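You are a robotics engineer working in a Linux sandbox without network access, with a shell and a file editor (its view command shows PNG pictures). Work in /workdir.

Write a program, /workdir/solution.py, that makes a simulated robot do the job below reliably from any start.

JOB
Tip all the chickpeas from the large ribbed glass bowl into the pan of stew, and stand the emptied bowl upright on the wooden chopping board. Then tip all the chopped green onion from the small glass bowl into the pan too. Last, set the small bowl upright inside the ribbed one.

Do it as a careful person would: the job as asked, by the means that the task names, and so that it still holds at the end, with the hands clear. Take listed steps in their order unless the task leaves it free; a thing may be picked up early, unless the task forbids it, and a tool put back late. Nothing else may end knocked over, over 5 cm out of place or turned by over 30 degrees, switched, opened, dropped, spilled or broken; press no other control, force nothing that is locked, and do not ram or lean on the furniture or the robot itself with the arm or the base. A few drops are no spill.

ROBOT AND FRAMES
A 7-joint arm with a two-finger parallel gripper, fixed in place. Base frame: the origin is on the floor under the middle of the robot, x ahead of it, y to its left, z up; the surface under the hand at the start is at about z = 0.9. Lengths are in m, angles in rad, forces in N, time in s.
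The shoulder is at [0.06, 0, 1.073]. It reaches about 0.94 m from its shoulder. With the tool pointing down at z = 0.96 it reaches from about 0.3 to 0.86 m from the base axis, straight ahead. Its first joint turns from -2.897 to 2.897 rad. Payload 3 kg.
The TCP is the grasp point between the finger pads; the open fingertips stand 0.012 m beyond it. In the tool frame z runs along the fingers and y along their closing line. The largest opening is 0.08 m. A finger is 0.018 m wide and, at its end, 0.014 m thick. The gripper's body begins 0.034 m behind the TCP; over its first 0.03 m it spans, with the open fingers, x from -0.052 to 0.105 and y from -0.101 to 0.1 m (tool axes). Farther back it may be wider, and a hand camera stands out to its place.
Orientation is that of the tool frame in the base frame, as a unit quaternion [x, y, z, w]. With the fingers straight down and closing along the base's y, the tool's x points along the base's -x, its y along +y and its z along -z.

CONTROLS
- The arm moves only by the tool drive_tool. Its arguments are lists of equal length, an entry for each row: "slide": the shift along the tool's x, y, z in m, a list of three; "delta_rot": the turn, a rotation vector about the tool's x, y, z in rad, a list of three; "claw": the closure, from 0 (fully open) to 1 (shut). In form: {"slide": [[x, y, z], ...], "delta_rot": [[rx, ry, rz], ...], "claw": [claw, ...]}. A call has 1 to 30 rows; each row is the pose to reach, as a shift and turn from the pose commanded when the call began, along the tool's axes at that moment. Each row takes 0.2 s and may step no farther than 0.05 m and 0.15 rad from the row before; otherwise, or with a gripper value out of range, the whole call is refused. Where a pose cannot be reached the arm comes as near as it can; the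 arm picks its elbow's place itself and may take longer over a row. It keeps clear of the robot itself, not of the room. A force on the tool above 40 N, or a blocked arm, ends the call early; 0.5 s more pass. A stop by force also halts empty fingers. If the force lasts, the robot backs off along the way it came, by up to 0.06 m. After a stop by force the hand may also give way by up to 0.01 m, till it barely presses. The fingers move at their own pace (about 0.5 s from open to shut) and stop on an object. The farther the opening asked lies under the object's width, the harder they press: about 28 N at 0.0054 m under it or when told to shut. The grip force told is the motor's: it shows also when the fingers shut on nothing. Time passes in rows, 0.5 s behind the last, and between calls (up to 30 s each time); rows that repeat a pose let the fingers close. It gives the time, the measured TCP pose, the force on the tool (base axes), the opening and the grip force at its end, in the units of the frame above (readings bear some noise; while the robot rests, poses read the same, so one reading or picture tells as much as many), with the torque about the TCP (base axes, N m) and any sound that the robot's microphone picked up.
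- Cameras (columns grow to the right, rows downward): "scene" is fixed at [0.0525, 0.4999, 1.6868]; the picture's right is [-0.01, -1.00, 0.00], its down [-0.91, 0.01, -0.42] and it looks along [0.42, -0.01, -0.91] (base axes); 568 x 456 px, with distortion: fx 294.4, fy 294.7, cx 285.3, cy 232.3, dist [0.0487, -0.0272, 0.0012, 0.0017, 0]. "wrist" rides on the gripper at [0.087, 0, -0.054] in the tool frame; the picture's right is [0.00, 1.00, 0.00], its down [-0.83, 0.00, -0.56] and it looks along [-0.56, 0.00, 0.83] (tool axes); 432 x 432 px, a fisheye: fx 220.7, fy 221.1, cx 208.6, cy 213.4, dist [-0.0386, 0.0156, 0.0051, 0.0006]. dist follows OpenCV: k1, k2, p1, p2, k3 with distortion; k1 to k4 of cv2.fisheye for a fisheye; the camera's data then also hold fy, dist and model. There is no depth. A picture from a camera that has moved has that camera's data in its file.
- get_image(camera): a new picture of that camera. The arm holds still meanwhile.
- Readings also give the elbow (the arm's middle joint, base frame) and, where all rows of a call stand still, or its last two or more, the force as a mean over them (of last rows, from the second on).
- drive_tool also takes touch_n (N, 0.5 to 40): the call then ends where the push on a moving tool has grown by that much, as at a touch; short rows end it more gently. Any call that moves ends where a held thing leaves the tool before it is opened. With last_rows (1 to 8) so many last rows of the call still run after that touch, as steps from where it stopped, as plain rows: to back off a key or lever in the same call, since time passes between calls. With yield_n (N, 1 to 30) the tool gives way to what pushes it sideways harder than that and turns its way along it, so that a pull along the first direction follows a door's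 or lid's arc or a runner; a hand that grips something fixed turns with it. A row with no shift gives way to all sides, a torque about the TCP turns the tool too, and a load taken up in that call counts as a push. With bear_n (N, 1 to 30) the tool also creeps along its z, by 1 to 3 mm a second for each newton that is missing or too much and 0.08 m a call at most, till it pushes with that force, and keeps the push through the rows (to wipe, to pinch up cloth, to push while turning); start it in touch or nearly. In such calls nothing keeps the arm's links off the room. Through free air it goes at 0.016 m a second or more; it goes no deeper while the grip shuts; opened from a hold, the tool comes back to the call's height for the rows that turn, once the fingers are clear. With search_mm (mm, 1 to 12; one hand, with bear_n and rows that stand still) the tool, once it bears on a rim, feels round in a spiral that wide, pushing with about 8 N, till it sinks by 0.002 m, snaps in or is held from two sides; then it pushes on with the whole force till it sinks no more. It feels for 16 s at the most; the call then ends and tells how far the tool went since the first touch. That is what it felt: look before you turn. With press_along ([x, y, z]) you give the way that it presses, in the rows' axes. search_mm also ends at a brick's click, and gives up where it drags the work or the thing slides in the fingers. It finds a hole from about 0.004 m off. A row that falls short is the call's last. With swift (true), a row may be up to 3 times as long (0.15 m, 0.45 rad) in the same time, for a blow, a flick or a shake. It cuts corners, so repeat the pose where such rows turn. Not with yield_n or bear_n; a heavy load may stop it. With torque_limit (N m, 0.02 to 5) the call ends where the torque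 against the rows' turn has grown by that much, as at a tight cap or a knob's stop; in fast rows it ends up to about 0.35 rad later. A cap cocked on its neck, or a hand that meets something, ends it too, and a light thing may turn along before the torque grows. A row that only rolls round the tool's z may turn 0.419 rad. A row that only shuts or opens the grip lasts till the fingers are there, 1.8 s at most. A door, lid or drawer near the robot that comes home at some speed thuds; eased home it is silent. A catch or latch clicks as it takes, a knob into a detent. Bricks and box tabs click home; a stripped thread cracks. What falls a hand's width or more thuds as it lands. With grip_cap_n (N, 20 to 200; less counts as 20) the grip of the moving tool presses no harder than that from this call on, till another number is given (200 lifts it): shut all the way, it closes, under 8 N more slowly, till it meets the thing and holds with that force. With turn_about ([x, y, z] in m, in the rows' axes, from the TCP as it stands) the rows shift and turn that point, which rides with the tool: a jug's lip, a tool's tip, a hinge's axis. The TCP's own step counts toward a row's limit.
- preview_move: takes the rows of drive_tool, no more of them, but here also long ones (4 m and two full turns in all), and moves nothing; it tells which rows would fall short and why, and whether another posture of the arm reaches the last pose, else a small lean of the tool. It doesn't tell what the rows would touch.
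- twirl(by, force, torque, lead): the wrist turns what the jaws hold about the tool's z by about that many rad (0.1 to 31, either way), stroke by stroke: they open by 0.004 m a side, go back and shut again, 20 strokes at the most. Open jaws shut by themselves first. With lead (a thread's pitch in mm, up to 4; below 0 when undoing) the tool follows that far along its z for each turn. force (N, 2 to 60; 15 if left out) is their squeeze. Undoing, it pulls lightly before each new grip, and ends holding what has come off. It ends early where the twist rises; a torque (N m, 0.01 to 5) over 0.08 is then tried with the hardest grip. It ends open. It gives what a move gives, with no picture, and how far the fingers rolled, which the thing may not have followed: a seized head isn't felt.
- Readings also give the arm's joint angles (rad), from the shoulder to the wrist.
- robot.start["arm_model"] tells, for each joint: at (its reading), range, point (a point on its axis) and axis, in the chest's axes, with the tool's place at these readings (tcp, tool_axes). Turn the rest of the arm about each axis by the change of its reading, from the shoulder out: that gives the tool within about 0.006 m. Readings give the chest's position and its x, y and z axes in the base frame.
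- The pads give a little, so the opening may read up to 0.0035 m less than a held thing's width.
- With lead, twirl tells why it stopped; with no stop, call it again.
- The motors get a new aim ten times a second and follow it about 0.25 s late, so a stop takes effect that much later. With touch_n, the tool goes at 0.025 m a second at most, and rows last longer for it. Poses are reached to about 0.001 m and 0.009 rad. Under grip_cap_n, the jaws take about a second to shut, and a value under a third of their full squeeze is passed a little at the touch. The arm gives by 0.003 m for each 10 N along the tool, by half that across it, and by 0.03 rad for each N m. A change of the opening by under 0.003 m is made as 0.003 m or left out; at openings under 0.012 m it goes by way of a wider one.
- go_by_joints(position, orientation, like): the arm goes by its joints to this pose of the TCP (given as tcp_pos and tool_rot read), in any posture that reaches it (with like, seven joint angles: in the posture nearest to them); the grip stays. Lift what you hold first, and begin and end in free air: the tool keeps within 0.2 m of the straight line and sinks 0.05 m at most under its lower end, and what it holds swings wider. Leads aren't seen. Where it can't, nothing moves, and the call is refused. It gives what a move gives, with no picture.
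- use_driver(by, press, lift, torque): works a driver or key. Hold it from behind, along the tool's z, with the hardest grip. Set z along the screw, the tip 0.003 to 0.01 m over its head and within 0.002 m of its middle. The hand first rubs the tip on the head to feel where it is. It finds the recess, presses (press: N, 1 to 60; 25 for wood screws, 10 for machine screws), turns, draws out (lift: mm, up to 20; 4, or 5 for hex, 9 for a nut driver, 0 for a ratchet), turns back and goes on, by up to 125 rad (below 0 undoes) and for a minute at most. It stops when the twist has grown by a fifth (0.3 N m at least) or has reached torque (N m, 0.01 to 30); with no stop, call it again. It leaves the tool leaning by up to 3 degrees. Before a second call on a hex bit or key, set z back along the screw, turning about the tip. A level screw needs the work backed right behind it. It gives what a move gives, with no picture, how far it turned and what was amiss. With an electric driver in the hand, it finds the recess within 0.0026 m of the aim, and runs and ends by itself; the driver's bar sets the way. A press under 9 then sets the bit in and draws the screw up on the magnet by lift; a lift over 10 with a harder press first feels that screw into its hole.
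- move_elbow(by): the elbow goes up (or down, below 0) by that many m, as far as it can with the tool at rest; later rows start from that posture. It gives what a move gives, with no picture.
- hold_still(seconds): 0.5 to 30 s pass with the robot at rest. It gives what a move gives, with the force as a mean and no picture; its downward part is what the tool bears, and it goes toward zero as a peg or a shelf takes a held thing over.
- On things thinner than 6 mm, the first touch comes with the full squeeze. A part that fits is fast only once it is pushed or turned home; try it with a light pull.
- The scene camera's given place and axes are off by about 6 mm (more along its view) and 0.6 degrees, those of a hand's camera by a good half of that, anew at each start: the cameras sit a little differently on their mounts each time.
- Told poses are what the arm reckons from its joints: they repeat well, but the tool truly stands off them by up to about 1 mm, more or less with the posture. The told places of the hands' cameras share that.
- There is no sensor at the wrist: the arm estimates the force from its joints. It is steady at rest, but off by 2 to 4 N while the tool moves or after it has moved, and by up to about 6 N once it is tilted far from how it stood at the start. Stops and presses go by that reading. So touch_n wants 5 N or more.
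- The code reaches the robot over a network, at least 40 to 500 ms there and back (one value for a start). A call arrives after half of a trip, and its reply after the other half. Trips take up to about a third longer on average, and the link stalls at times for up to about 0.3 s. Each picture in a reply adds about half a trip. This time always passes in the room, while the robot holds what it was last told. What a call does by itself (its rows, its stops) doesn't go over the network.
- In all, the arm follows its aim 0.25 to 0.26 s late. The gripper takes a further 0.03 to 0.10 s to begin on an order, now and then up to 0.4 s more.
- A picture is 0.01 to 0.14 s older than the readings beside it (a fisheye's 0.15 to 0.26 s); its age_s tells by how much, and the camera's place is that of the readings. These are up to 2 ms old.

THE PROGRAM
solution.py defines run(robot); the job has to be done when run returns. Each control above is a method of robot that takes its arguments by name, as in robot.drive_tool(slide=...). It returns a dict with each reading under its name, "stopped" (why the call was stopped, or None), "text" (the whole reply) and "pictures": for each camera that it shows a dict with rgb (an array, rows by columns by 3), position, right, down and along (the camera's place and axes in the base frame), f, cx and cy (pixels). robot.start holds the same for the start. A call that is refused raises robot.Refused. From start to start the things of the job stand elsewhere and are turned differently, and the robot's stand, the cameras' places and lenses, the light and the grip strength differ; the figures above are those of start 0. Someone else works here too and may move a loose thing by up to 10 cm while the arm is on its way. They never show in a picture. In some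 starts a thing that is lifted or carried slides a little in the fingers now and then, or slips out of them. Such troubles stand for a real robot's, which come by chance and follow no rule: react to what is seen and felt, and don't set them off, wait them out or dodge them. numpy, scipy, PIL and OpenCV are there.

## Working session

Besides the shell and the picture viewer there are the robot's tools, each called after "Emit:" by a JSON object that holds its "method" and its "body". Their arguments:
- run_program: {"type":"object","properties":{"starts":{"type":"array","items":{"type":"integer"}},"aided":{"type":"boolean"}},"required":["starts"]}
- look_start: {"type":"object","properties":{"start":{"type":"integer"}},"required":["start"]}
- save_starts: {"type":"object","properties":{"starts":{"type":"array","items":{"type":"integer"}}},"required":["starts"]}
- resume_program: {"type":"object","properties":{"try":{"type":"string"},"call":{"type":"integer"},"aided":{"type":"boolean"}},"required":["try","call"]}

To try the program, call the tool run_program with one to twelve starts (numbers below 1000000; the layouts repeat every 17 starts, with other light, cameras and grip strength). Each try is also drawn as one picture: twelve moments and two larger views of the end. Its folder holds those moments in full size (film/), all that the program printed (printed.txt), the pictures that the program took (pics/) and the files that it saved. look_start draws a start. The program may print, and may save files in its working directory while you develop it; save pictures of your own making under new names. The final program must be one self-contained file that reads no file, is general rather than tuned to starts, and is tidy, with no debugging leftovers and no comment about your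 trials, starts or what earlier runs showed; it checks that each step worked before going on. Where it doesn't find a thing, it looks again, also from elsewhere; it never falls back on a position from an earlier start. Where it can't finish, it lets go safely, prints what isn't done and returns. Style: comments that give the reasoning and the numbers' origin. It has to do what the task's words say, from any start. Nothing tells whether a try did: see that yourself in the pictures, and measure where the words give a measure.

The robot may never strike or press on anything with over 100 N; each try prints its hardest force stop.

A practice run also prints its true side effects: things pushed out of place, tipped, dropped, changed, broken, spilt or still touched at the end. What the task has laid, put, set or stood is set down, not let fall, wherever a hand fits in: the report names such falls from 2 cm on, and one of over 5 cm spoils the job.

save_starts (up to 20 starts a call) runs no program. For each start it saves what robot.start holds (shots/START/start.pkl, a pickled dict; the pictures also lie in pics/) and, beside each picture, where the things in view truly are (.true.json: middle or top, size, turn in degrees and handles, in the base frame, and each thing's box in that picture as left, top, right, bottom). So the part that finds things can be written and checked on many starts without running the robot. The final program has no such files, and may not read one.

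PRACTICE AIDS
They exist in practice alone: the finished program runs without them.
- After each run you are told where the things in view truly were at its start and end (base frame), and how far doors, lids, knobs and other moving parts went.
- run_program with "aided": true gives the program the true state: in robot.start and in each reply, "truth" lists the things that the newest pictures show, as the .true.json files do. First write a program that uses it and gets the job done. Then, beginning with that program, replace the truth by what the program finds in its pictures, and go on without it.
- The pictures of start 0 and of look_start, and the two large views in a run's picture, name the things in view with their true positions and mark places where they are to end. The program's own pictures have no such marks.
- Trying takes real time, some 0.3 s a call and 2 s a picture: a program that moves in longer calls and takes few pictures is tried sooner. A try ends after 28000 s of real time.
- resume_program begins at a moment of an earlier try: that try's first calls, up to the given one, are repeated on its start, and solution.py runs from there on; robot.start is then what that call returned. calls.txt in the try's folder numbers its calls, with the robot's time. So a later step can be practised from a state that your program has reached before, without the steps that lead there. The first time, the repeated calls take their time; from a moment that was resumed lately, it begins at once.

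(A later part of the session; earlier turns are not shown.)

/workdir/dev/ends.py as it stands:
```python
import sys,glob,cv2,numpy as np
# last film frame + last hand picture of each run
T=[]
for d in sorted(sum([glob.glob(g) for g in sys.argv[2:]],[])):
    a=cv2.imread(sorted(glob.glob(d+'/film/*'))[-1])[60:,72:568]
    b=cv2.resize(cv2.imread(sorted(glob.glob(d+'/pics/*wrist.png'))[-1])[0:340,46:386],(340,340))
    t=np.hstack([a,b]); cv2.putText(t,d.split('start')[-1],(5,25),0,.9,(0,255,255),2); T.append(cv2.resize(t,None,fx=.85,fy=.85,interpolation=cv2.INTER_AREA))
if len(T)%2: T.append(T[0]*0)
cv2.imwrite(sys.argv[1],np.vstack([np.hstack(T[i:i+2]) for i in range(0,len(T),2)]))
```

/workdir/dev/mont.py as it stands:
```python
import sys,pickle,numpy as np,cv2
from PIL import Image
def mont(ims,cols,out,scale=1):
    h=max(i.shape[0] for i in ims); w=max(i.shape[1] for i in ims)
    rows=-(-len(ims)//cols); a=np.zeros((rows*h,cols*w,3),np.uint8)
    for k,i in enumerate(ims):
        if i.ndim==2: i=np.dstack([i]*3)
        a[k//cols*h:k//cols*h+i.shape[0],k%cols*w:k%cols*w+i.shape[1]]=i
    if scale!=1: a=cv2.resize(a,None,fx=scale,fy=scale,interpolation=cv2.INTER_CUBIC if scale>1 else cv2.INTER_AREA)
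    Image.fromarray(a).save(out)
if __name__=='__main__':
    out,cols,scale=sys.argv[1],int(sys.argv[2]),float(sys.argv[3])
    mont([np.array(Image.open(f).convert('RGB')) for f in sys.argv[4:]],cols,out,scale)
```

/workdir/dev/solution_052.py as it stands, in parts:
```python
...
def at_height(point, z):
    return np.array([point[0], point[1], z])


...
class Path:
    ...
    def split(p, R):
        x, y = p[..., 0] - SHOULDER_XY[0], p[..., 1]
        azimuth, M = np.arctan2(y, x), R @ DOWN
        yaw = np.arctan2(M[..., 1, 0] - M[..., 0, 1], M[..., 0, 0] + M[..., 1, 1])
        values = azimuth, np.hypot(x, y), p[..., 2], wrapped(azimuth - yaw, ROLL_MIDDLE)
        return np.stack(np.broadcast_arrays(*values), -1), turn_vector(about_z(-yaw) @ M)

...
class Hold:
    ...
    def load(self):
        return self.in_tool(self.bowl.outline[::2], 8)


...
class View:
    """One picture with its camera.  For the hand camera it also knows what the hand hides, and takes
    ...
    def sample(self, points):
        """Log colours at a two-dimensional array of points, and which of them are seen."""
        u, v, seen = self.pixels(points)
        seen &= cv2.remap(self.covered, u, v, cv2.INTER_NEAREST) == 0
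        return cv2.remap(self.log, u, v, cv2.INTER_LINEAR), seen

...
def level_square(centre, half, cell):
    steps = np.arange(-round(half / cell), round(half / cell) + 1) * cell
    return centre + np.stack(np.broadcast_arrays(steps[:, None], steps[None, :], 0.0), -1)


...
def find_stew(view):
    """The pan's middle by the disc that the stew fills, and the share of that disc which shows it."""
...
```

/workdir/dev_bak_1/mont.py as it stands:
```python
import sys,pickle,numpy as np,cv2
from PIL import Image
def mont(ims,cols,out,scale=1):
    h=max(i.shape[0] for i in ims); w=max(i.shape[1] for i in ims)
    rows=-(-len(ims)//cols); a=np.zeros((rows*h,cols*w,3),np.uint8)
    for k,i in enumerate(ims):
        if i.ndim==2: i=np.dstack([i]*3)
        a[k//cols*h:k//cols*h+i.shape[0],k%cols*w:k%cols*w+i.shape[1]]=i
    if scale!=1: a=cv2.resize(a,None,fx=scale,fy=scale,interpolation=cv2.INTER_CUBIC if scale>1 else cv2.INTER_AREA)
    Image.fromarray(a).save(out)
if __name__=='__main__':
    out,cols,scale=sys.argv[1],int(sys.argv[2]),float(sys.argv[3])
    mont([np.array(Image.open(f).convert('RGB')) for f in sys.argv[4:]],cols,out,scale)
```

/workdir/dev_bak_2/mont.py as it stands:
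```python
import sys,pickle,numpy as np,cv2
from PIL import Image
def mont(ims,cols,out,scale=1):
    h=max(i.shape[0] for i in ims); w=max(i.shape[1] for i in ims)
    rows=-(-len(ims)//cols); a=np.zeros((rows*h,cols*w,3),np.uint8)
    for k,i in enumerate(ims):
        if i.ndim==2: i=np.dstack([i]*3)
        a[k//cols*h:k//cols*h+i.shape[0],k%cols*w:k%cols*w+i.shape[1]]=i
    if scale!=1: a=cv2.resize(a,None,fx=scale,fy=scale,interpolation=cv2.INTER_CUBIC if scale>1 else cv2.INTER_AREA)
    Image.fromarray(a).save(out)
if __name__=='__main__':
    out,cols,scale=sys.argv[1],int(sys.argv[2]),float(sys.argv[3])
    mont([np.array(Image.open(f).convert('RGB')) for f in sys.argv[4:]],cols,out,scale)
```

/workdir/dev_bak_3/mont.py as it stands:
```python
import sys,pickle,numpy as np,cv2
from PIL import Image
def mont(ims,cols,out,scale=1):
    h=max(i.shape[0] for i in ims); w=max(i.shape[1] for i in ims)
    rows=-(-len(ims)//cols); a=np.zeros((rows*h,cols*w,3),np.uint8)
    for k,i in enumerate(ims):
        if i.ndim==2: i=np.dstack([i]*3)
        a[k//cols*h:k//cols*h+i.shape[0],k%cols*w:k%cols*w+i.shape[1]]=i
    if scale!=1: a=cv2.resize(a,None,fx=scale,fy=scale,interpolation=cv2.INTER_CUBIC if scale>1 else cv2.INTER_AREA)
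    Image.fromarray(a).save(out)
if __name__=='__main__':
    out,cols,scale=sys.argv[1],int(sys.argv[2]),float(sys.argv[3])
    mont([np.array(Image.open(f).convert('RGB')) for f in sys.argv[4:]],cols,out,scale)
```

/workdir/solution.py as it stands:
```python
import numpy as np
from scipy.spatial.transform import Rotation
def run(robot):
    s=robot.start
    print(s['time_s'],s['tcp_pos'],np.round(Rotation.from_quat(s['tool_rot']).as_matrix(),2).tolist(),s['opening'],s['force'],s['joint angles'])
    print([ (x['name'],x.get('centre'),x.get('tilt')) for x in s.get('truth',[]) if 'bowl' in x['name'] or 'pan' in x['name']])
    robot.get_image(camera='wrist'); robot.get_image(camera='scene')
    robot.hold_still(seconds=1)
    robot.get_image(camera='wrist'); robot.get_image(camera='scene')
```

View /tmp/r135.png

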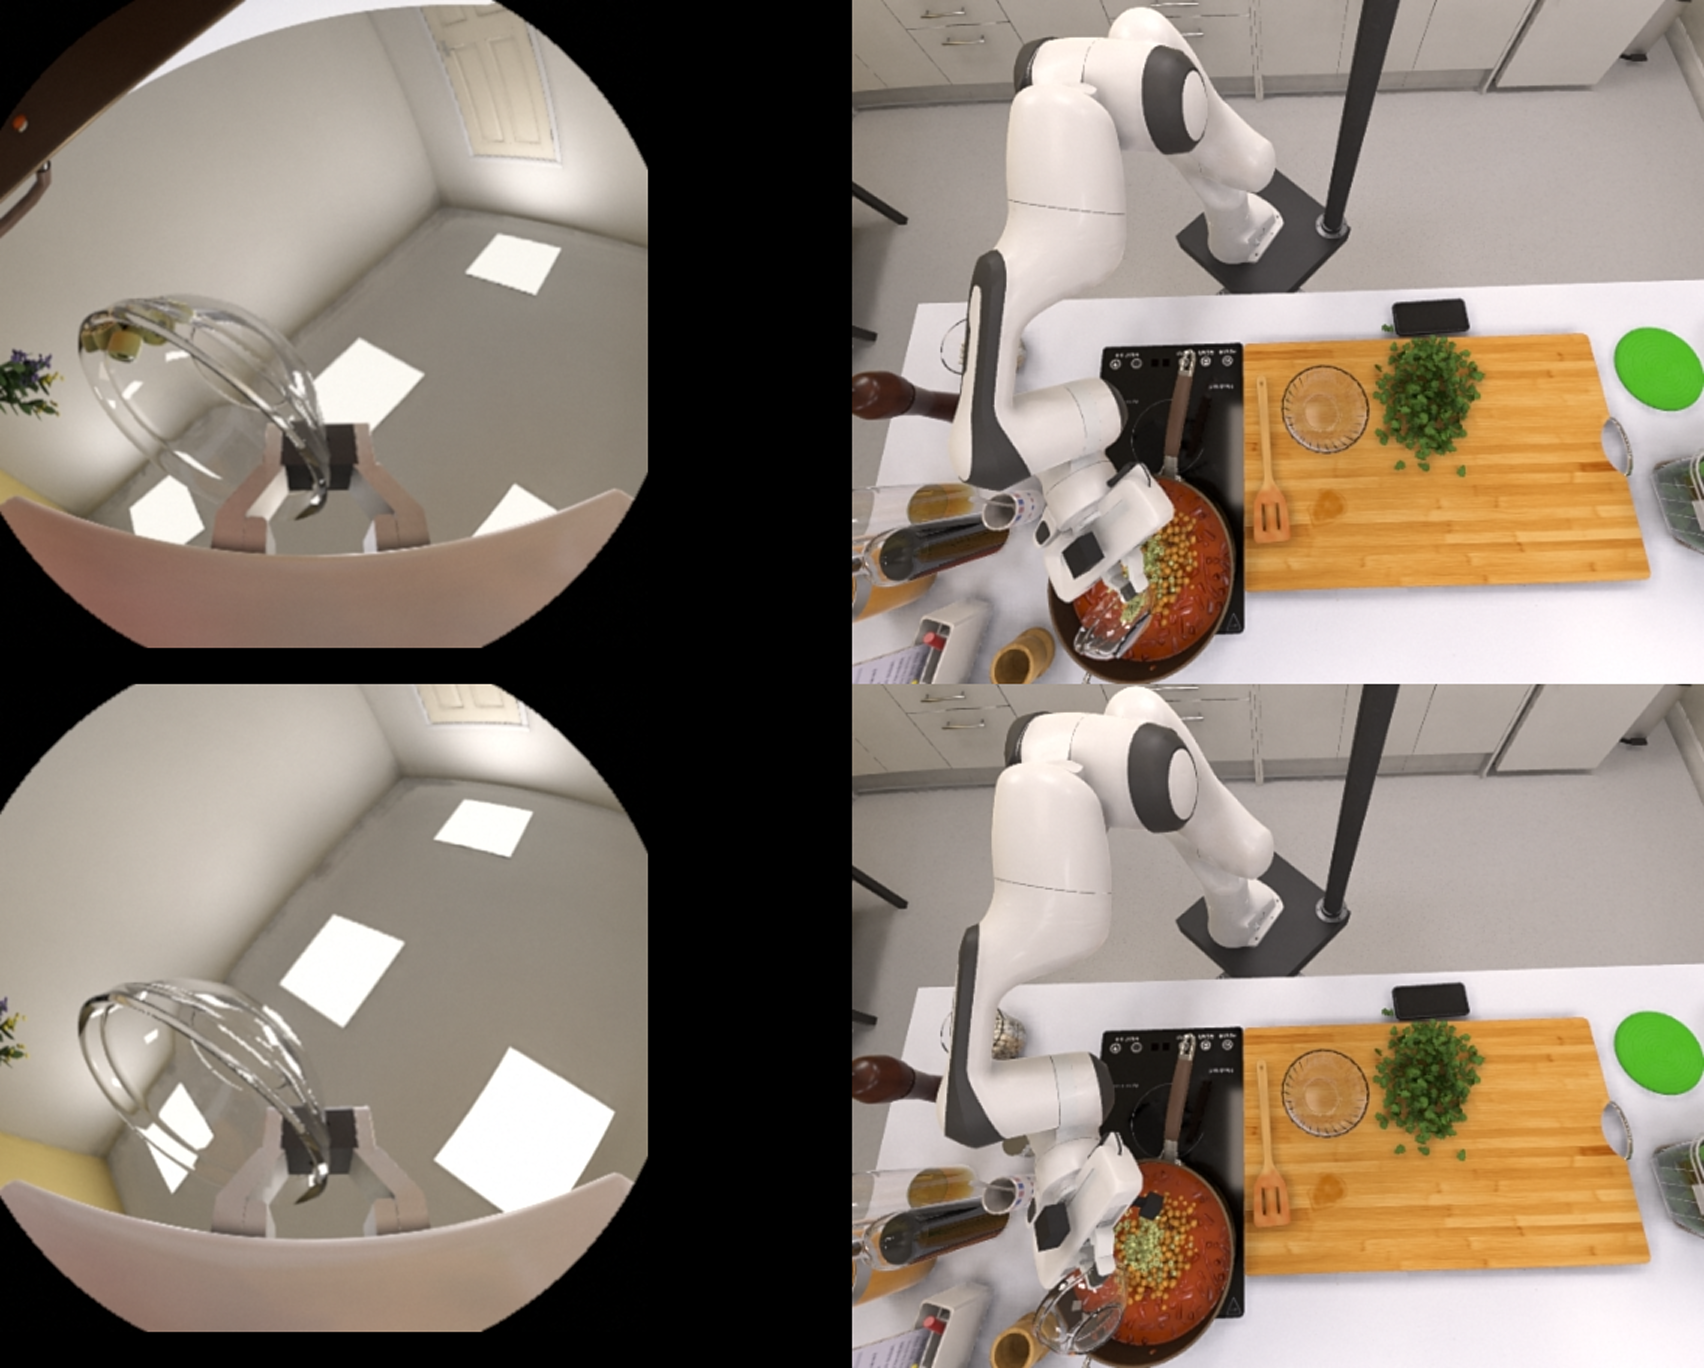

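Emit:
{"method": "resume_program", "body": {"try": "runs/062_start135", "call": 85, "aided": true}}

```text
start 135: the program ran to its end; ended at 179 s after 5 calls; force stops 0; side effects: onion bowl is still touched; picture: runs/065_start135/film.png
truly, at the start (base frame, m): ribbed glass bowl middle [0.281, 0.497, 0.963], turned -35.0 degrees; saute pan middle [0.612, 0.407, 0.966], turned -146.0 degrees; bamboo chopping board middle [0.179, 0.71, 0.911], turned -45.0 degrees; small glass bowl middle [0.082, 0.744, 0.946], turned -45.0 degrees; chickpea bowl top [0.281, 0.497, 0.928], turned -35.0 degrees; phone middle [-0.043, 0.535, 0.905], turned -43.0 degrees
truly, at the end (base frame, m): ribbed glass bowl middle [0.28, 0.499, 0.963], turned -65.0 degrees; saute pan middle [0.612, 0.407, 0.966], turned -146.0 degrees; bamboo chopping board middle [0.179, 0.71, 0.911], turned -45.0 degrees; small glass bowl middle [0.676, 0.514, 1.074], turned 136.0 degrees; chickpea bowl top [0.28, 0.499, 0.928], turned -65.0 degrees; slotted wooden spatula middle [0.41, 0.473, 0.929], turned 48.0 degrees; wooden mortar middle [0.925, 0.405, 0.931], turned -45.0 degrees; patterned cup middle [0.787, 0.208, 0.942], turned -45.0 degrees; silk flower bunch middle [0.981, 0.454, 1.044], turned -30.0 degrees; lid middle [0.714, 0.16, 0.986], turned -165.0 degrees; teaspoon middle [0.789, 0.19, 0.962], turned -84.0 degrees; salt jar middle [0.714, 0.16, 0.945], turned -165.0 degrees; marker cap middle [0.957, 0.296, 1.002], turned -150.0 degrees; balsamic vinegar bottle middle [0.865, 0.192, 1.041], turned -45.0 degrees; balsamic vinegar bottle stopper middle [0.863, 0.191, 1.193], turned -45.0 degrees; green vase middle [1.02, 0.448, 0.966], turned -45.0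 degrees
truly, parts that move: pepper mill head turns from 0 (shut) to 360 (open) degrees: -0 at the start, -0 to -0 on the way, -0 at the end
176.7 [0.6314, 0.5257, 1.0862] [[-0.25, -0.91, 0.33], [-0.97, 0.24, -0.09], [0.0, -0.34, -0.94]] 0.0037 [2.0, 1.9, -1.6] [1.1, 0.712, -0.464, 1.121, 0.0, 1.176, -0.548]
[('ribbed glass bowl', [0.28, 0.499, 0.963], 0), ('saute pan', [0.612, 0.407, 0.966], 0), ('small glass bowl', [0.676, 0.514, 1.073], 1), ('chickpea bowl', None, None)]
```

```bash
cd /workdir && python3 dev/mont.py /tmp/r135b.png 2 1.5 $(ls runs/065_start135/pics/*.png | tail -2); sed -n 78,90p runs/065_start135/calls.txt
```

```text
78 154.6 s drive_tool
79 155.7 s hold_still
80 155.9 s get_image
81 160.3 s drive_tool
82 166.8 s drive_tool
83 169.8 s drive_tool
84 171.5 s hold_still
85 176.7 s drive_tool
86 176.8 s get_image
87 177.1 s get_image
88 178.9 s hold_still
89 179.0 s get_image
90 179.3 s get_image
```

View /tmp/r135b.png

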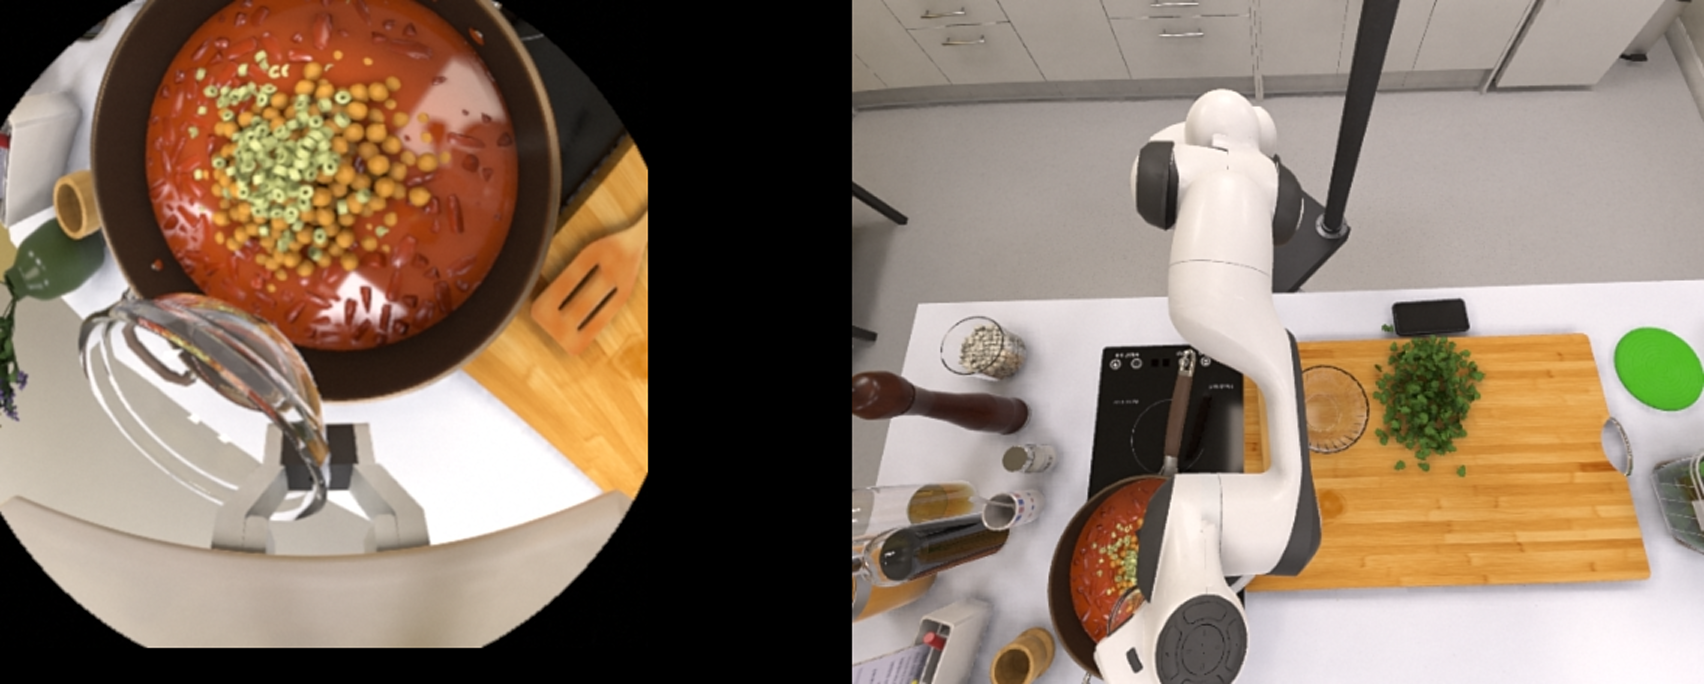

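```bash
cd /workdir && ls runs | sed 's/_start.*//' | uniq -c | tr '\n' ';'; cat > dev/scatter.py <<'E'
import sys,glob,json,re,importlib.util,numpy as np,cv2
sp=importlib.util.spec_from_file_location('S','/workdir/dev/solution_052.py'); S=importlib.util.module_from_spec(sp); sys.modules['S']=S; sp.loader.exec_module(S)
from PIL import Image
T=[]
for d in sorted(sum([glob.glob(g) for g in sys.argv[2:]],[])):
    fs=sorted(glob.glob(d+'/pics/*_wrist.png'))
    # third from the last is the picture after the onion pour
    f=fs[-3]; pic=json.load(open(f[:-3]+'json')); pic['rgb']=np.array(Image.open(f).convert('RGB'))
    v=S.View(pic,np.log(np.array([220,220,225.])))
    c,sh=S.find_stew(v)
    pts=S.level_square(S.at_height(c,0.95),0.16,0.0016)
    log,seen=v.sample(pts); im=(np.clip(np.exp(log)-8,0,255)*seen[...,None]).astype(np.uint8)[...,::-1].copy()
    cv2.putText(im,d.split('/')[-1].replace('_start',' '),(3,14),0,.5,(0,255,255),1); T.append(im)
while len(T)%8: T.append(T[0]*0)
cv2.imwrite(sys.argv[1],np.vstack([np.hstack(T[i:i+8]) for i in range(0,len(T),8)]))
E
python3 dev/scatter.py /tmp/sc.png 'runs/045_*' 'runs/052_*' 'runs/062_*'
```

```text
      1 002;      1 003;      1 004;      1 005;      1 006;      4 007;      1 008;      1 009;      1 010;      8 011;      4 013;     12 014;      8 015;      1 016;      1 017;      1 018;      1 019;      1 020;      1 021;      6 022;      1 023;      1 024;      6 025;      1 026;      1 027;      1 028;      1 029;      1 030;      1 031;      1 032;      6 033;      1 034;      1 035;      1 036;      1 037;      1 038;      1 039;      1 040;      1 041;      6 042;      8 043;      2 044;     12 045;      2 046;      4 047;      1 048;      1 049;      1 050;      6 051;     12 052;      1 053;      1 054;      1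 055;      1 056;      1 057;      1 058;      1 059;      1 060;      1 061;     12 062;      1 063;      1 064;      1 065;
```

View /tmp/sc.png

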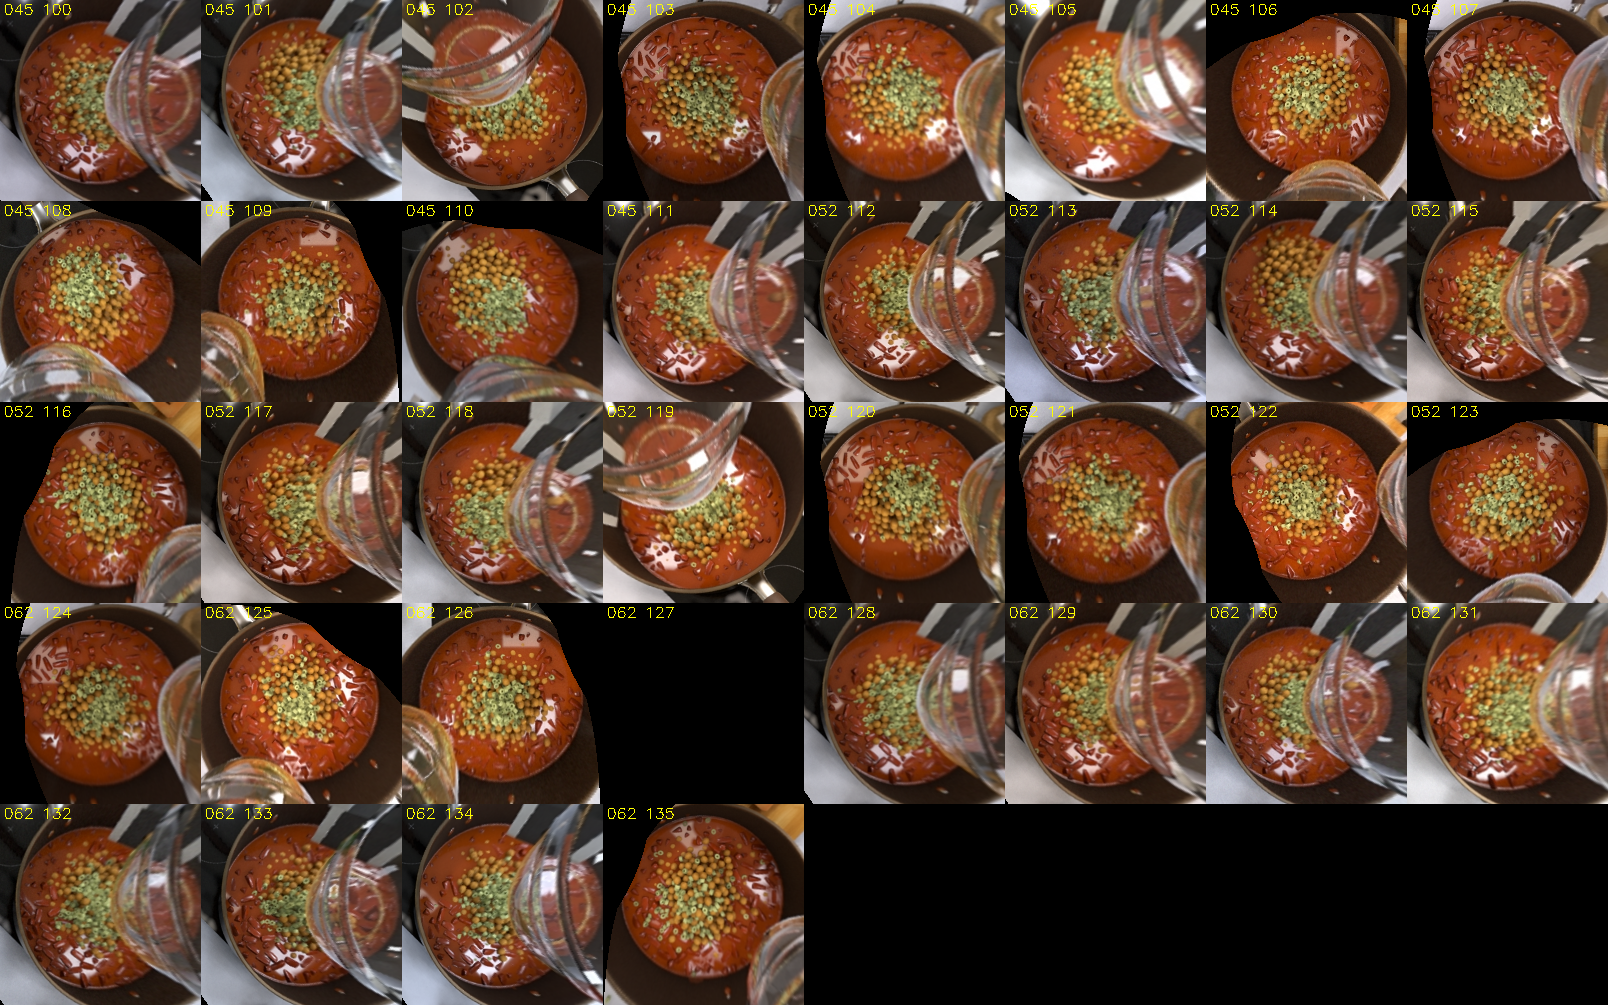

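```bash
cd /workdir && cp dev/solution_052.py solution.py && cmp dev/solution_052.py solution.py && cmp runs/062_start135/solution.py solution.py && echo restored
```

```text
restored
```

Emit:
{"method": "run_program", "body": {"starts": [136,137,138,139,140,141,142,143,144,145,146,147], "aided": false}}

```text
start 136: the program ran to its end; ended at 212 s after 97 calls; force stops 0; side effects: none; picture: runs/066_start136/film.png
truly, at the start (base frame, m): ribbed glass bowl middle [0.494, 0.118, 0.963], turned -112.0 degrees; saute pan middle [0.378, 0.724, 0.966], turned 34.0 degrees; bamboo chopping board middle [0.68, 0.265, 0.911], turned -122.0 degrees; small glass bowl middle [0.692, 0.367, 0.946], turned -122.0 degrees; chickpea bowl top [0.494, 0.118, 0.928], turned -112.0 degrees
truly, at the end (base frame, m): ribbed glass bowl middle [0.491, 0.118, 0.963], turned -125.0 degrees; saute pan middle [0.378, 0.724, 0.966], turned 33.0 degrees; bamboo chopping board middle [0.68, 0.265, 0.911], turned -122.0 degrees; small glass bowl middle [0.486, 0.114, 0.952], turned -155.0 degrees; chickpea bowl top [0.491, 0.118, 0.928], turned -125.0 degrees
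truly, parts that move: hob power key slides from 0 (shut) to 2 (open) mm: -0 at the start, -0 to -0 on the way, -0 at the end; front zone key slides from 0 (shut) to 2 (open) mm: -0 at the start, -0 to -0 on the way, -0 at the end; minus key slides from 0 (shut) to 2 (open) mm: -0 at the start, -0 to -0 on the way, -0 at the end; plus key slides from 0 (shut) to 2 (open) mm: -0 at the start, -0 to -0 on the way, -0 at the end

start 137: the program ran to its end; ended at 226 s after 97 calls; force stops 0; side effects: none; picture: runs/066_start137/film.png
truly, at the start (base frame, m): ribbed glass bowl middle [0.81, -0.121, 0.963], turned 11.0 degrees; saute pan middle [0.68, 0.445, 0.966], turned -11.0 degrees; bamboo chopping board middle [0.585, -0.048, 0.911], turned 1.0 degrees; small glass bowl middle [0.493, -0.095, 0.946], turned 1.0 degrees; silk flower bunch middle [0.385, 0.673, 1.044], turned 105.0 degrees
truly, at the end (base frame, m): ribbed glass bowl middle [0.812, -0.117, 0.963], turned 44.0 degrees; saute pan middle [0.68, 0.445, 0.966], turned -12.0 degrees; bamboo chopping board middle [0.585, -0.048, 0.911], turned 2.0 degrees; small glass bowl middle [0.809, -0.115, 0.952], turned 91.0 degrees; chickpea bowl top [0.812, -0.117, 0.928], turned 44.0 degrees
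truly, parts that move: hob power key slides from 0 (shut) to 2 (open) mm: -0 at the start, -0 to -0 on the way, -0 at the end

start 138: the program ran to its end; ended at 256 s after 134 calls; force stops 0; side effects: none; picture: runs/066_start138/film.png
truly, at the start (base frame, m): ribbed glass bowl middle [0.791, -0.264, 0.963], turned 6.0 degrees; saute pan middle [0.68, 0.345, 0.966], turned -11.0 degrees; bamboo chopping board middle [0.573, -0.172, 0.911], turned -4.0 degrees; small glass bowl middle [0.477, -0.211, 0.946], turned -4.0 degrees; chickpea bowl top [0.791, -0.264, 0.928], turned 6.0 degrees
truly, at the end (base frame, m): ribbed glass bowl middle [0.789, -0.271, 0.963], turned 38.0 degrees; saute pan middle [0.68, 0.345, 0.966], turned -12.0 degrees; bamboo chopping board middle [0.573, -0.172, 0.911], turned -4.0 degrees; small glass bowl middle [0.787, -0.265, 0.952], turned 58.0 degrees; chickpea bowl top [0.789, -0.271, 0.928], turned 38.0 degrees
truly, parts that move: pepper mill head turns from 0 (shut) to 360 (open) degrees: -0 at the start, -0 to -0 on the way, -0 at the end
Trying again: the small bowl slides in the fingers.

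start 139: the program ran to its end; ended at 281 s after 134 calls; force stops 0; side effects: none; picture: runs/066_start139/film.png
truly, at the start (base frame, m): ribbed glass bowl middle [0.281, 0.567, 0.963], turned -35.0 degrees; saute pan middle [0.612, 0.478, 0.966], turned -146.0 degrees; bamboo chopping board middle [0.179, 0.78, 0.911], turned -45.0 degrees; small glass bowl middle [0.082, 0.815, 0.946], turned -45.0 degrees; chickpea bowl top [0.281, 0.567, 0.928], turned -35.0 degrees; pepper mill head middle [0.711, 0.114, 1.177], turned to -0.0 degrees (shut 0.0, open 360.0); front zone key middle [0.396, 0.286, 0.904], slid to -0.0 (shut 0.0, open 0.002); rear zone key middle [0.363, 0.318, 0.904], slid to -0.0 (shut 0.0, open 0.002); minus key middle [0.467, 0.215, 0.904], slid to -0.0 (shut 0.0, open 0.002); hob power key middle [0.331, 0.351, 0.904], slid to -0.0 (shut 0.0, open 0.002); plus key middle [0.498, 0.184, 0.904], slid to -0.0 (shut 0.0, open 0.002)
truly, at the end (base frame, m): ribbed glass bowl middle [0.277, 0.567, 0.963], turned 46.0 degrees; saute pan middle [0.612, 0.478, 0.966], turned -147.0 degrees; bamboo chopping board middle [0.179, 0.78, 0.911], turned -45.0 degrees; small glass bowl middle [0.272, 0.564, 0.952], turned 75.0 degrees; chickpea bowl top [0.277, 0.567, 0.928], turned 46.0 degrees
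truly, parts that move: pepper mill head turns from 0 (shut) to 360 (open) degrees: -0 at the start, -0 to -0 on the way, -0 at the end; front zone key slides from 0 (shut) to 2 (open) mm: -0 at the start, -0 to -0 on the way, -0 at the end; rear zone key slides from 0 (shut) to 2 (open) mm: -0 at the start, -0 to -0 on the way, -0 at the end; minus key slides from 0 (shut) to 2 (open) mm: -0 at the start, -0 to -0 on the way, -0 at the end; hob power key slides from 0 (shut) to 2 (open) mm: -0 at the start, -0 to -0 on the way, -0 at the end; plus key slides from 0 (shut) to 2 (open) mm: -0 at the start, -0 to -0 on the way, -0 at the end
Trying again: the small bowl slipped out of the fingers.

start 140: the program ran to its end; ended at 210 s after 105 calls; force stops 0; side effects: none; picture: runs/066_start140/film.png
truly, at the start (base frame, m): ribbed glass bowl middle [0.5, 0.102, 0.963], turned -80.0 degrees; saute pan middle [0.67, -0.195, 0.966], turned 169.0 degrees; bamboo chopping board middle [0.578, 0.325, 0.911], turned -90.0 degrees; small glass bowl middle [0.534, 0.418, 0.946], turned -90.0 degrees; chickpea bowl top [0.5, 0.102, 0.928], turned -80.0 degrees; phone middle [0.298, 0.358, 0.905], turned -88.0 degrees
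truly, at the end (base frame, m): ribbed glass bowl middle [0.498, 0.1, 0.963], turned 131.0 degrees; saute pan middle [0.67, -0.195, 0.966], turned 168.0 degrees; bamboo chopping board middle [0.578, 0.325, 0.911], turned -90.0 degrees; small glass bowl middle [0.49, 0.104, 0.952], turned -90.0 degrees; chickpea bowl top [0.498, 0.1, 0.928], turned 131.0 degrees
truly, parts that move: pepper mill head turns from 0 (shut) to 360 (open) degrees: -0 at the start, -0 to -0 on the way, -0 at the end; hob power key slides from 0 (shut) to 2 (open) mm: -0 at the start, -0 to -0 on the way, -0 at the end; rear zone key slides from 0 (shut) to 2 (open) mm: -0 at the start, -0 to -0 on the way, -0 at the end; front zone key slides from 0 (shut) to 2 (open) mm: -0 at the start, -0 to -0 on the way, -0 at the end; minus key slides from 0 (shut) to 2 (open) mm: -0 at the start, -0 to -0 on the way, -0 at the end; plus key slides from 0 (shut) to 2 (open) mm: -0 at the start, -0 to -0 on the way, -0 at the end; top tool cabinet drawer slides from 0 (shut) to 475 (open) mm: 0 at the start, 0 to 0 on the way, 0 at the end; second tool cabinet drawer slides from 0 (shut) to 475 (open) mm: 0 at the start, 0 to 0 on the way, 0 at the end

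start 141: the program ran to its end; ended at 237 s after 100 calls; force stops 0; side effects: none; picture: runs/066_start141/film.png
truly, at the start (base frame, m): ribbed glass bowl middle [0.832, -0.24, 0.963], turned 9.0 degrees; saute pan middle [0.68, 0.445, 0.966], turned -11.0 degrees; bamboo chopping board middle [0.61, -0.158, 0.911], turned -1.0 degrees; small glass bowl middle [0.516, -0.201, 0.946], turned -1.0 degrees
truly, at the end (base frame, m): ribbed glass bowl middle [0.829, -0.238, 0.963], turned 40.0 degrees; saute pan middle [0.68, 0.445, 0.966], turned -12.0 degrees; bamboo chopping board middle [0.61, -0.158, 0.911], turned -1.0 degrees; small glass bowl middle [0.825, -0.237, 0.952], turned 119.0 degrees; chickpea bowl top [0.829, -0.238, 0.928], turned 40.0 degrees

start 142: the program ran to its end; ended at 185 s after 96 calls; force stops 0; side effects: none; picture: runs/066_start142/film.png
truly, at the start (base frame, m): ribbed glass bowl middle [0.317, 0.461, 0.963], turned -35.0 degrees; saute pan middle [0.647, 0.372, 0.966], turned -146.0 degrees; bamboo chopping board middle [0.214, 0.674, 0.911], turned -45.0 degrees; small glass bowl middle [0.117, 0.709, 0.946], turned -45.0 degrees; chickpea bowl top [0.317, 0.461, 0.928], turned -35.0 degrees; phone middle [-0.007, 0.499, 0.905], turned -43.0 degrees
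truly, at the end (base frame, m): ribbed glass bowl middle [0.318, 0.458, 0.963], turned 75.0 degrees; saute pan middle [0.647, 0.372, 0.966], turned -147.0 degrees; bamboo chopping board middle [0.214, 0.674, 0.911], turned -45.0 degrees; small glass bowl middle [0.317, 0.453, 0.952], turned -15.0 degrees; chickpea bowl top [0.318, 0.458, 0.928], turned 75.0 degrees
truly, parts that move: pepper mill head turns from 0 (shut) to 360 (open) degrees: -0 at the start, -0 to -0 on the way, -0 at the end; hob power key slides from 0 (shut) to 2 (open) mm: -0 at the start, -0 to -0 on the way, -0 at the end; rear zone key slides from 0 (shut) to 2 (open) mm: -0 at the start, -0 to -0 on the way, -0 at the end; front zone key slides from 0 (shut) to 2 (open) mm: -0 at the start, -0 to -0 on the way, -0 at the end; minus key slides from 0 (shut) to 2 (open) mm: -0 at the start, -0 to -0 on the way, -0 at the end; plus key slides from 0 (shut) to 2 (open) mm: -0 at the start, -0 to -0 on the way, -0 at the end

start 143: the program ran to its end; ended at 190 s after 96 calls; force stops 0; side effects: none; picture: runs/066_start143/film.png
truly, at the start (base frame, m): ribbed glass bowl middle [0.5, 0.152, 0.963], turned -80.0 degrees; saute pan middle [0.67, -0.145, 0.966], turned 169.0 degrees; bamboo chopping board middle [0.578, 0.375, 0.911], turned -90.0 degrees; small glass bowl middle [0.534, 0.468, 0.946], turned -90.0 degrees; chickpea bowl top [0.5, 0.152, 0.928], turned -80.0 degrees
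truly, at the end (base frame, m): ribbed glass bowl middle [0.501, 0.15, 0.963], turned 131.0 degrees; saute pan middle [0.67, -0.145, 0.966], turned 168.0 degrees; bamboo chopping board middle [0.579, 0.375, 0.911], turned -90.0 degrees; small glass bowl middle [0.501, 0.15, 0.952], turned -163.0 degrees; chickpea bowl top [0.501, 0.15, 0.928], turned 131.0 degrees
truly, parts that move: pepper mill head turns from 0 (shut) to 360 (open) degrees: -0 at the start, -0 to -0 on the way, -0 at the end; hob power key slides from 0 (shut) to 2 (open) mm: -0 at the start, -0 to -0 on the way, -0 at the end; rear zone key slides from 0 (shut) to 2 (open) mm: -0 at the start, -0 to -0 on the way, -0 at the end; front zone key slides from 0 (shut) to 2 (open) mm: -0 at the start, -0 to -0 on the way, -0 at the end; minus key slides from 0 (shut) to 2 (open) mm: -0 at the start, -0 to -0 on the way, -0 at the end; plus key slides from 0 (shut) to 2 (open) mm: -0 at the start, -0 to -0 on the way, -0 at the end

start 144: the program ran to its end; ended at 203 s after 96 calls; force stops 0; side effects: none; picture: runs/066_start144/film.png
truly, at the start (base frame, m): ribbed glass bowl middle [0.246, 0.532, 0.963], turned -35.0 degrees; saute pan middle [0.576, 0.442, 0.966], turned -146.0 degrees; bamboo chopping board middle [0.144, 0.745, 0.911], turned -45.0 degrees; small glass bowl middle [0.047, 0.779, 0.946], turned -45.0 degrees; chickpea bowl top [0.246, 0.532, 0.928], turned -35.0 degrees; phone middle [-0.078, 0.57, 0.905], turned -43.0 degrees
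truly, at the end (base frame, m): ribbed glass bowl middle [0.247, 0.531, 0.963], turned -108.0 degrees; saute pan middle [0.576, 0.442, 0.966], turned -147.0 degrees; bamboo chopping board middle [0.144, 0.745, 0.911], turned -45.0 degrees; small glass bowl middle [0.246, 0.529, 0.952], turned -92.0 degrees; chickpea bowl top [0.247, 0.531, 0.928], turned -108.0 degrees
truly, parts that move: pepper mill head turns from 0 (shut) to 360 (open) degrees: -0 at the start, -0 to -0 on the way, -0 at the end; hob power key slides from 0 (shut) to 2 (open) mm: -0 at the start, -0 to -0 on the way, -0 at the end; rear zone key slides from 0 (shut) to 2 (open) mm: -0 at the start, -0 to -0 on the way, -0 at the end; front zone key slides from 0 (shut) to 2 (open) mm: -0 at the start, -0 to -0 on the way, -0 at the end; minus key slides from 0 (shut) to 2 (open) mm: -0 at the start, -0 to -0 on the way, -0 at the end; plus key slides from 0 (shut) to 2 (open) mm: -0 at the start, -0 to -0 on the way, -0 at the end

start 145: the program ran to its end; ended at 206 s after 96 calls; force stops 0; side effects: none; picture: runs/066_start145/film.png
truly, at the start (base frame, m): ribbed glass bowl middle [0.352, 0.496, 0.963], turned -35.0 degrees; saute pan middle [0.682, 0.407, 0.966], turned -146.0 degrees; bamboo chopping board middle [0.25, 0.71, 0.911], turned -45.0 degrees; small glass bowl middle [0.153, 0.744, 0.946], turned -45.0 degrees; chickpea bowl top [0.352, 0.496, 0.928], turned -35.0 degrees; phone middle [0.028, 0.535, 0.905], turned -43.0 degrees
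truly, at the end (base frame, m): ribbed glass bowl middle [0.351, 0.498, 0.963], turned 25.0 degrees; saute pan middle [0.682, 0.407, 0.966], turned -147.0 degrees; bamboo chopping board middle [0.25, 0.71, 0.911], turned -45.0 degrees; small glass bowl middle [0.348, 0.502, 0.952], turned 25.0 degrees; chickpea bowl top [0.351, 0.498, 0.928], turned 25.0 degrees
truly, parts that move: hob power key slides from 0 (shut) to 2 (open) mm: -0 at the start, -0 to -0 on the way, -0 at the end; rear zone key slides from 0 (shut) to 2 (open) mm: -0 at the start, -0 to -0 on the way, -0 at the end; front zone key slides from 0 (shut) to 2 (open) mm: -0 at the start, -0 to -0 on the way, -0 at the end; minus key slides from 0 (shut) to 2 (open) mm: -0 at the start, -0 to -0 on the way, -0 at the end; pepper mill head turns from 0 (shut) to 360 (open) degrees: -0 at the start, -0 to -0 on the way, -0 at the end; plus key slides from 0 (shut) to 2 (open) mm: -0 at the start, -0 to -0 on the way, -0 at the end

start 146: the program ran to its end; ended at 188 s after 95 calls; force stops 0; side effects: none; picture: runs/066_start146/film.png
truly, at the start (base frame, m): ribbed glass bowl middle [0.317, 0.532, 0.963], turned -35.0 degrees; saute pan middle [0.647, 0.442, 0.966], turned -146.0 degrees; bamboo chopping board middle [0.214, 0.745, 0.911], turned -45.0 degrees; small glass bowl middle [0.117, 0.779, 0.946], turned -45.0 degrees; chickpea bowl top [0.317, 0.532, 0.928], turned -35.0 degrees; hob power key middle [0.366, 0.315, 0.904], slid to -0.0 (shut 0.0, open 0.002)
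truly, at the end (base frame, m): ribbed glass bowl middle [0.316, 0.528, 0.963], turned 41.0 degrees; saute pan middle [0.647, 0.442, 0.966], turned -147.0 degrees; bamboo chopping board middle [0.214, 0.745, 0.911], turned -45.0 degrees; small glass bowl middle [0.317, 0.525, 0.952], turned 14.0 degrees; chickpea bowl top [0.316, 0.528, 0.928], turned 41.0 degrees
truly, parts that move: hob power key slides from 0 (shut) to 2 (open) mm: -0 at the start, -0 to -0 on the way, -0 at the end; pepper mill head turns from 0 (shut) to 360 (open) degrees: -0 at the start, -0 to -0 on the way, -0 at the end; rear zone key slides from 0 (shut) to 2 (open) mm: -0 at the start, -0 to -0 on the way, -0 at the end; front zone key slides from 0 (shut) to 2 (open) mm: -0 at the start, -0 to -0 on the way, -0 at the end; minus key slides from 0 (shut) to 2 (open) mm: -0 at the start, -0 to -0 on the way, -0 at the end; plus key slides from 0 (shut) to 2 (open) mm: -0 at the start, -0 to -0 on the way, -0 at the end

start 147: the program ran to its end; ended at 346 s after 171 calls; force stops 0; side effects: none; picture: runs/066_start147/film.png
truly, at the start (base frame, m): ribbed glass bowl middle [0.281, 0.497, 0.963], turned -35.0 degrees; saute pan middle [0.612, 0.407, 0.966], turned -146.0 degrees; bamboo chopping board middle [0.179, 0.71, 0.911], turned -45.0 degrees; small glass bowl middle [0.082, 0.744, 0.946], turned -45.0 degrees; chickpea bowl top [0.281, 0.497, 0.928], turned -35.0 degrees; hob power key middle [0.331, 0.28, 0.904], slid to -0.0 (shut 0.0, open 0.002)
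truly, at the end (base frame, m): ribbed glass bowl middle [0.281, 0.5, 0.963], turned -115.0 degrees; saute pan middle [0.612, 0.407, 0.966], turned -146.0 degrees; bamboo chopping board middle [0.179, 0.71, 0.911], turned -45.0 degrees; small glass bowl middle [0.278, 0.497, 0.952], turned 167.0 degrees; chickpea bowl top [0.281, 0.5, 0.928], turned -115.0 degrees
truly, parts that move: hob power key slides from 0 (shut) to 2 (open) mm: -0 at the start, -0 to -0 on the way, -0 at the end; pepper mill head turns from 0 (shut) to 360 (open) degrees: -0 at the start, -0 to -0 on the way, -0 at the end; rear zone key slides from 0 (shut) to 2 (open) mm: -0 at the start, -0 to -0 on the way, -0 at the end; front zone key slides from 0 (shut) to 2 (open) mm: -0 at the start, -0 to -0 on the way, -0 at the end; minus key slides from 0 (shut) to 2 (open) mm: -0 at the start, -0 to -0 on the way, -0 at the end; plus key slides from 0 (shut) to 2 (open) mm: -0 at the start, -0 to -0 on the way, -0 at the end
Trying again: the ribbed bowl slides in the fingers.
Trying again: the ribbed bowl slides in the fingers.
```

```bash
cd /workdir && python3 dev/ends.py /tmp/endsC.png 'runs/066_start13*' 'runs/066_start14[01]'; python3 dev/ends.py /tmp/endsD.png 'runs/066_start14[2-7]'; python3 dev/mont.py /tmp/m139.png 4 0.8 $(ls runs/066_start139/pics/*wrist.png | tail -15 | head -12); cmp solution.py runs/066_start147/solution.py && cmp solution.py dev/solution_052.py && echo same
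```

```text
same
```

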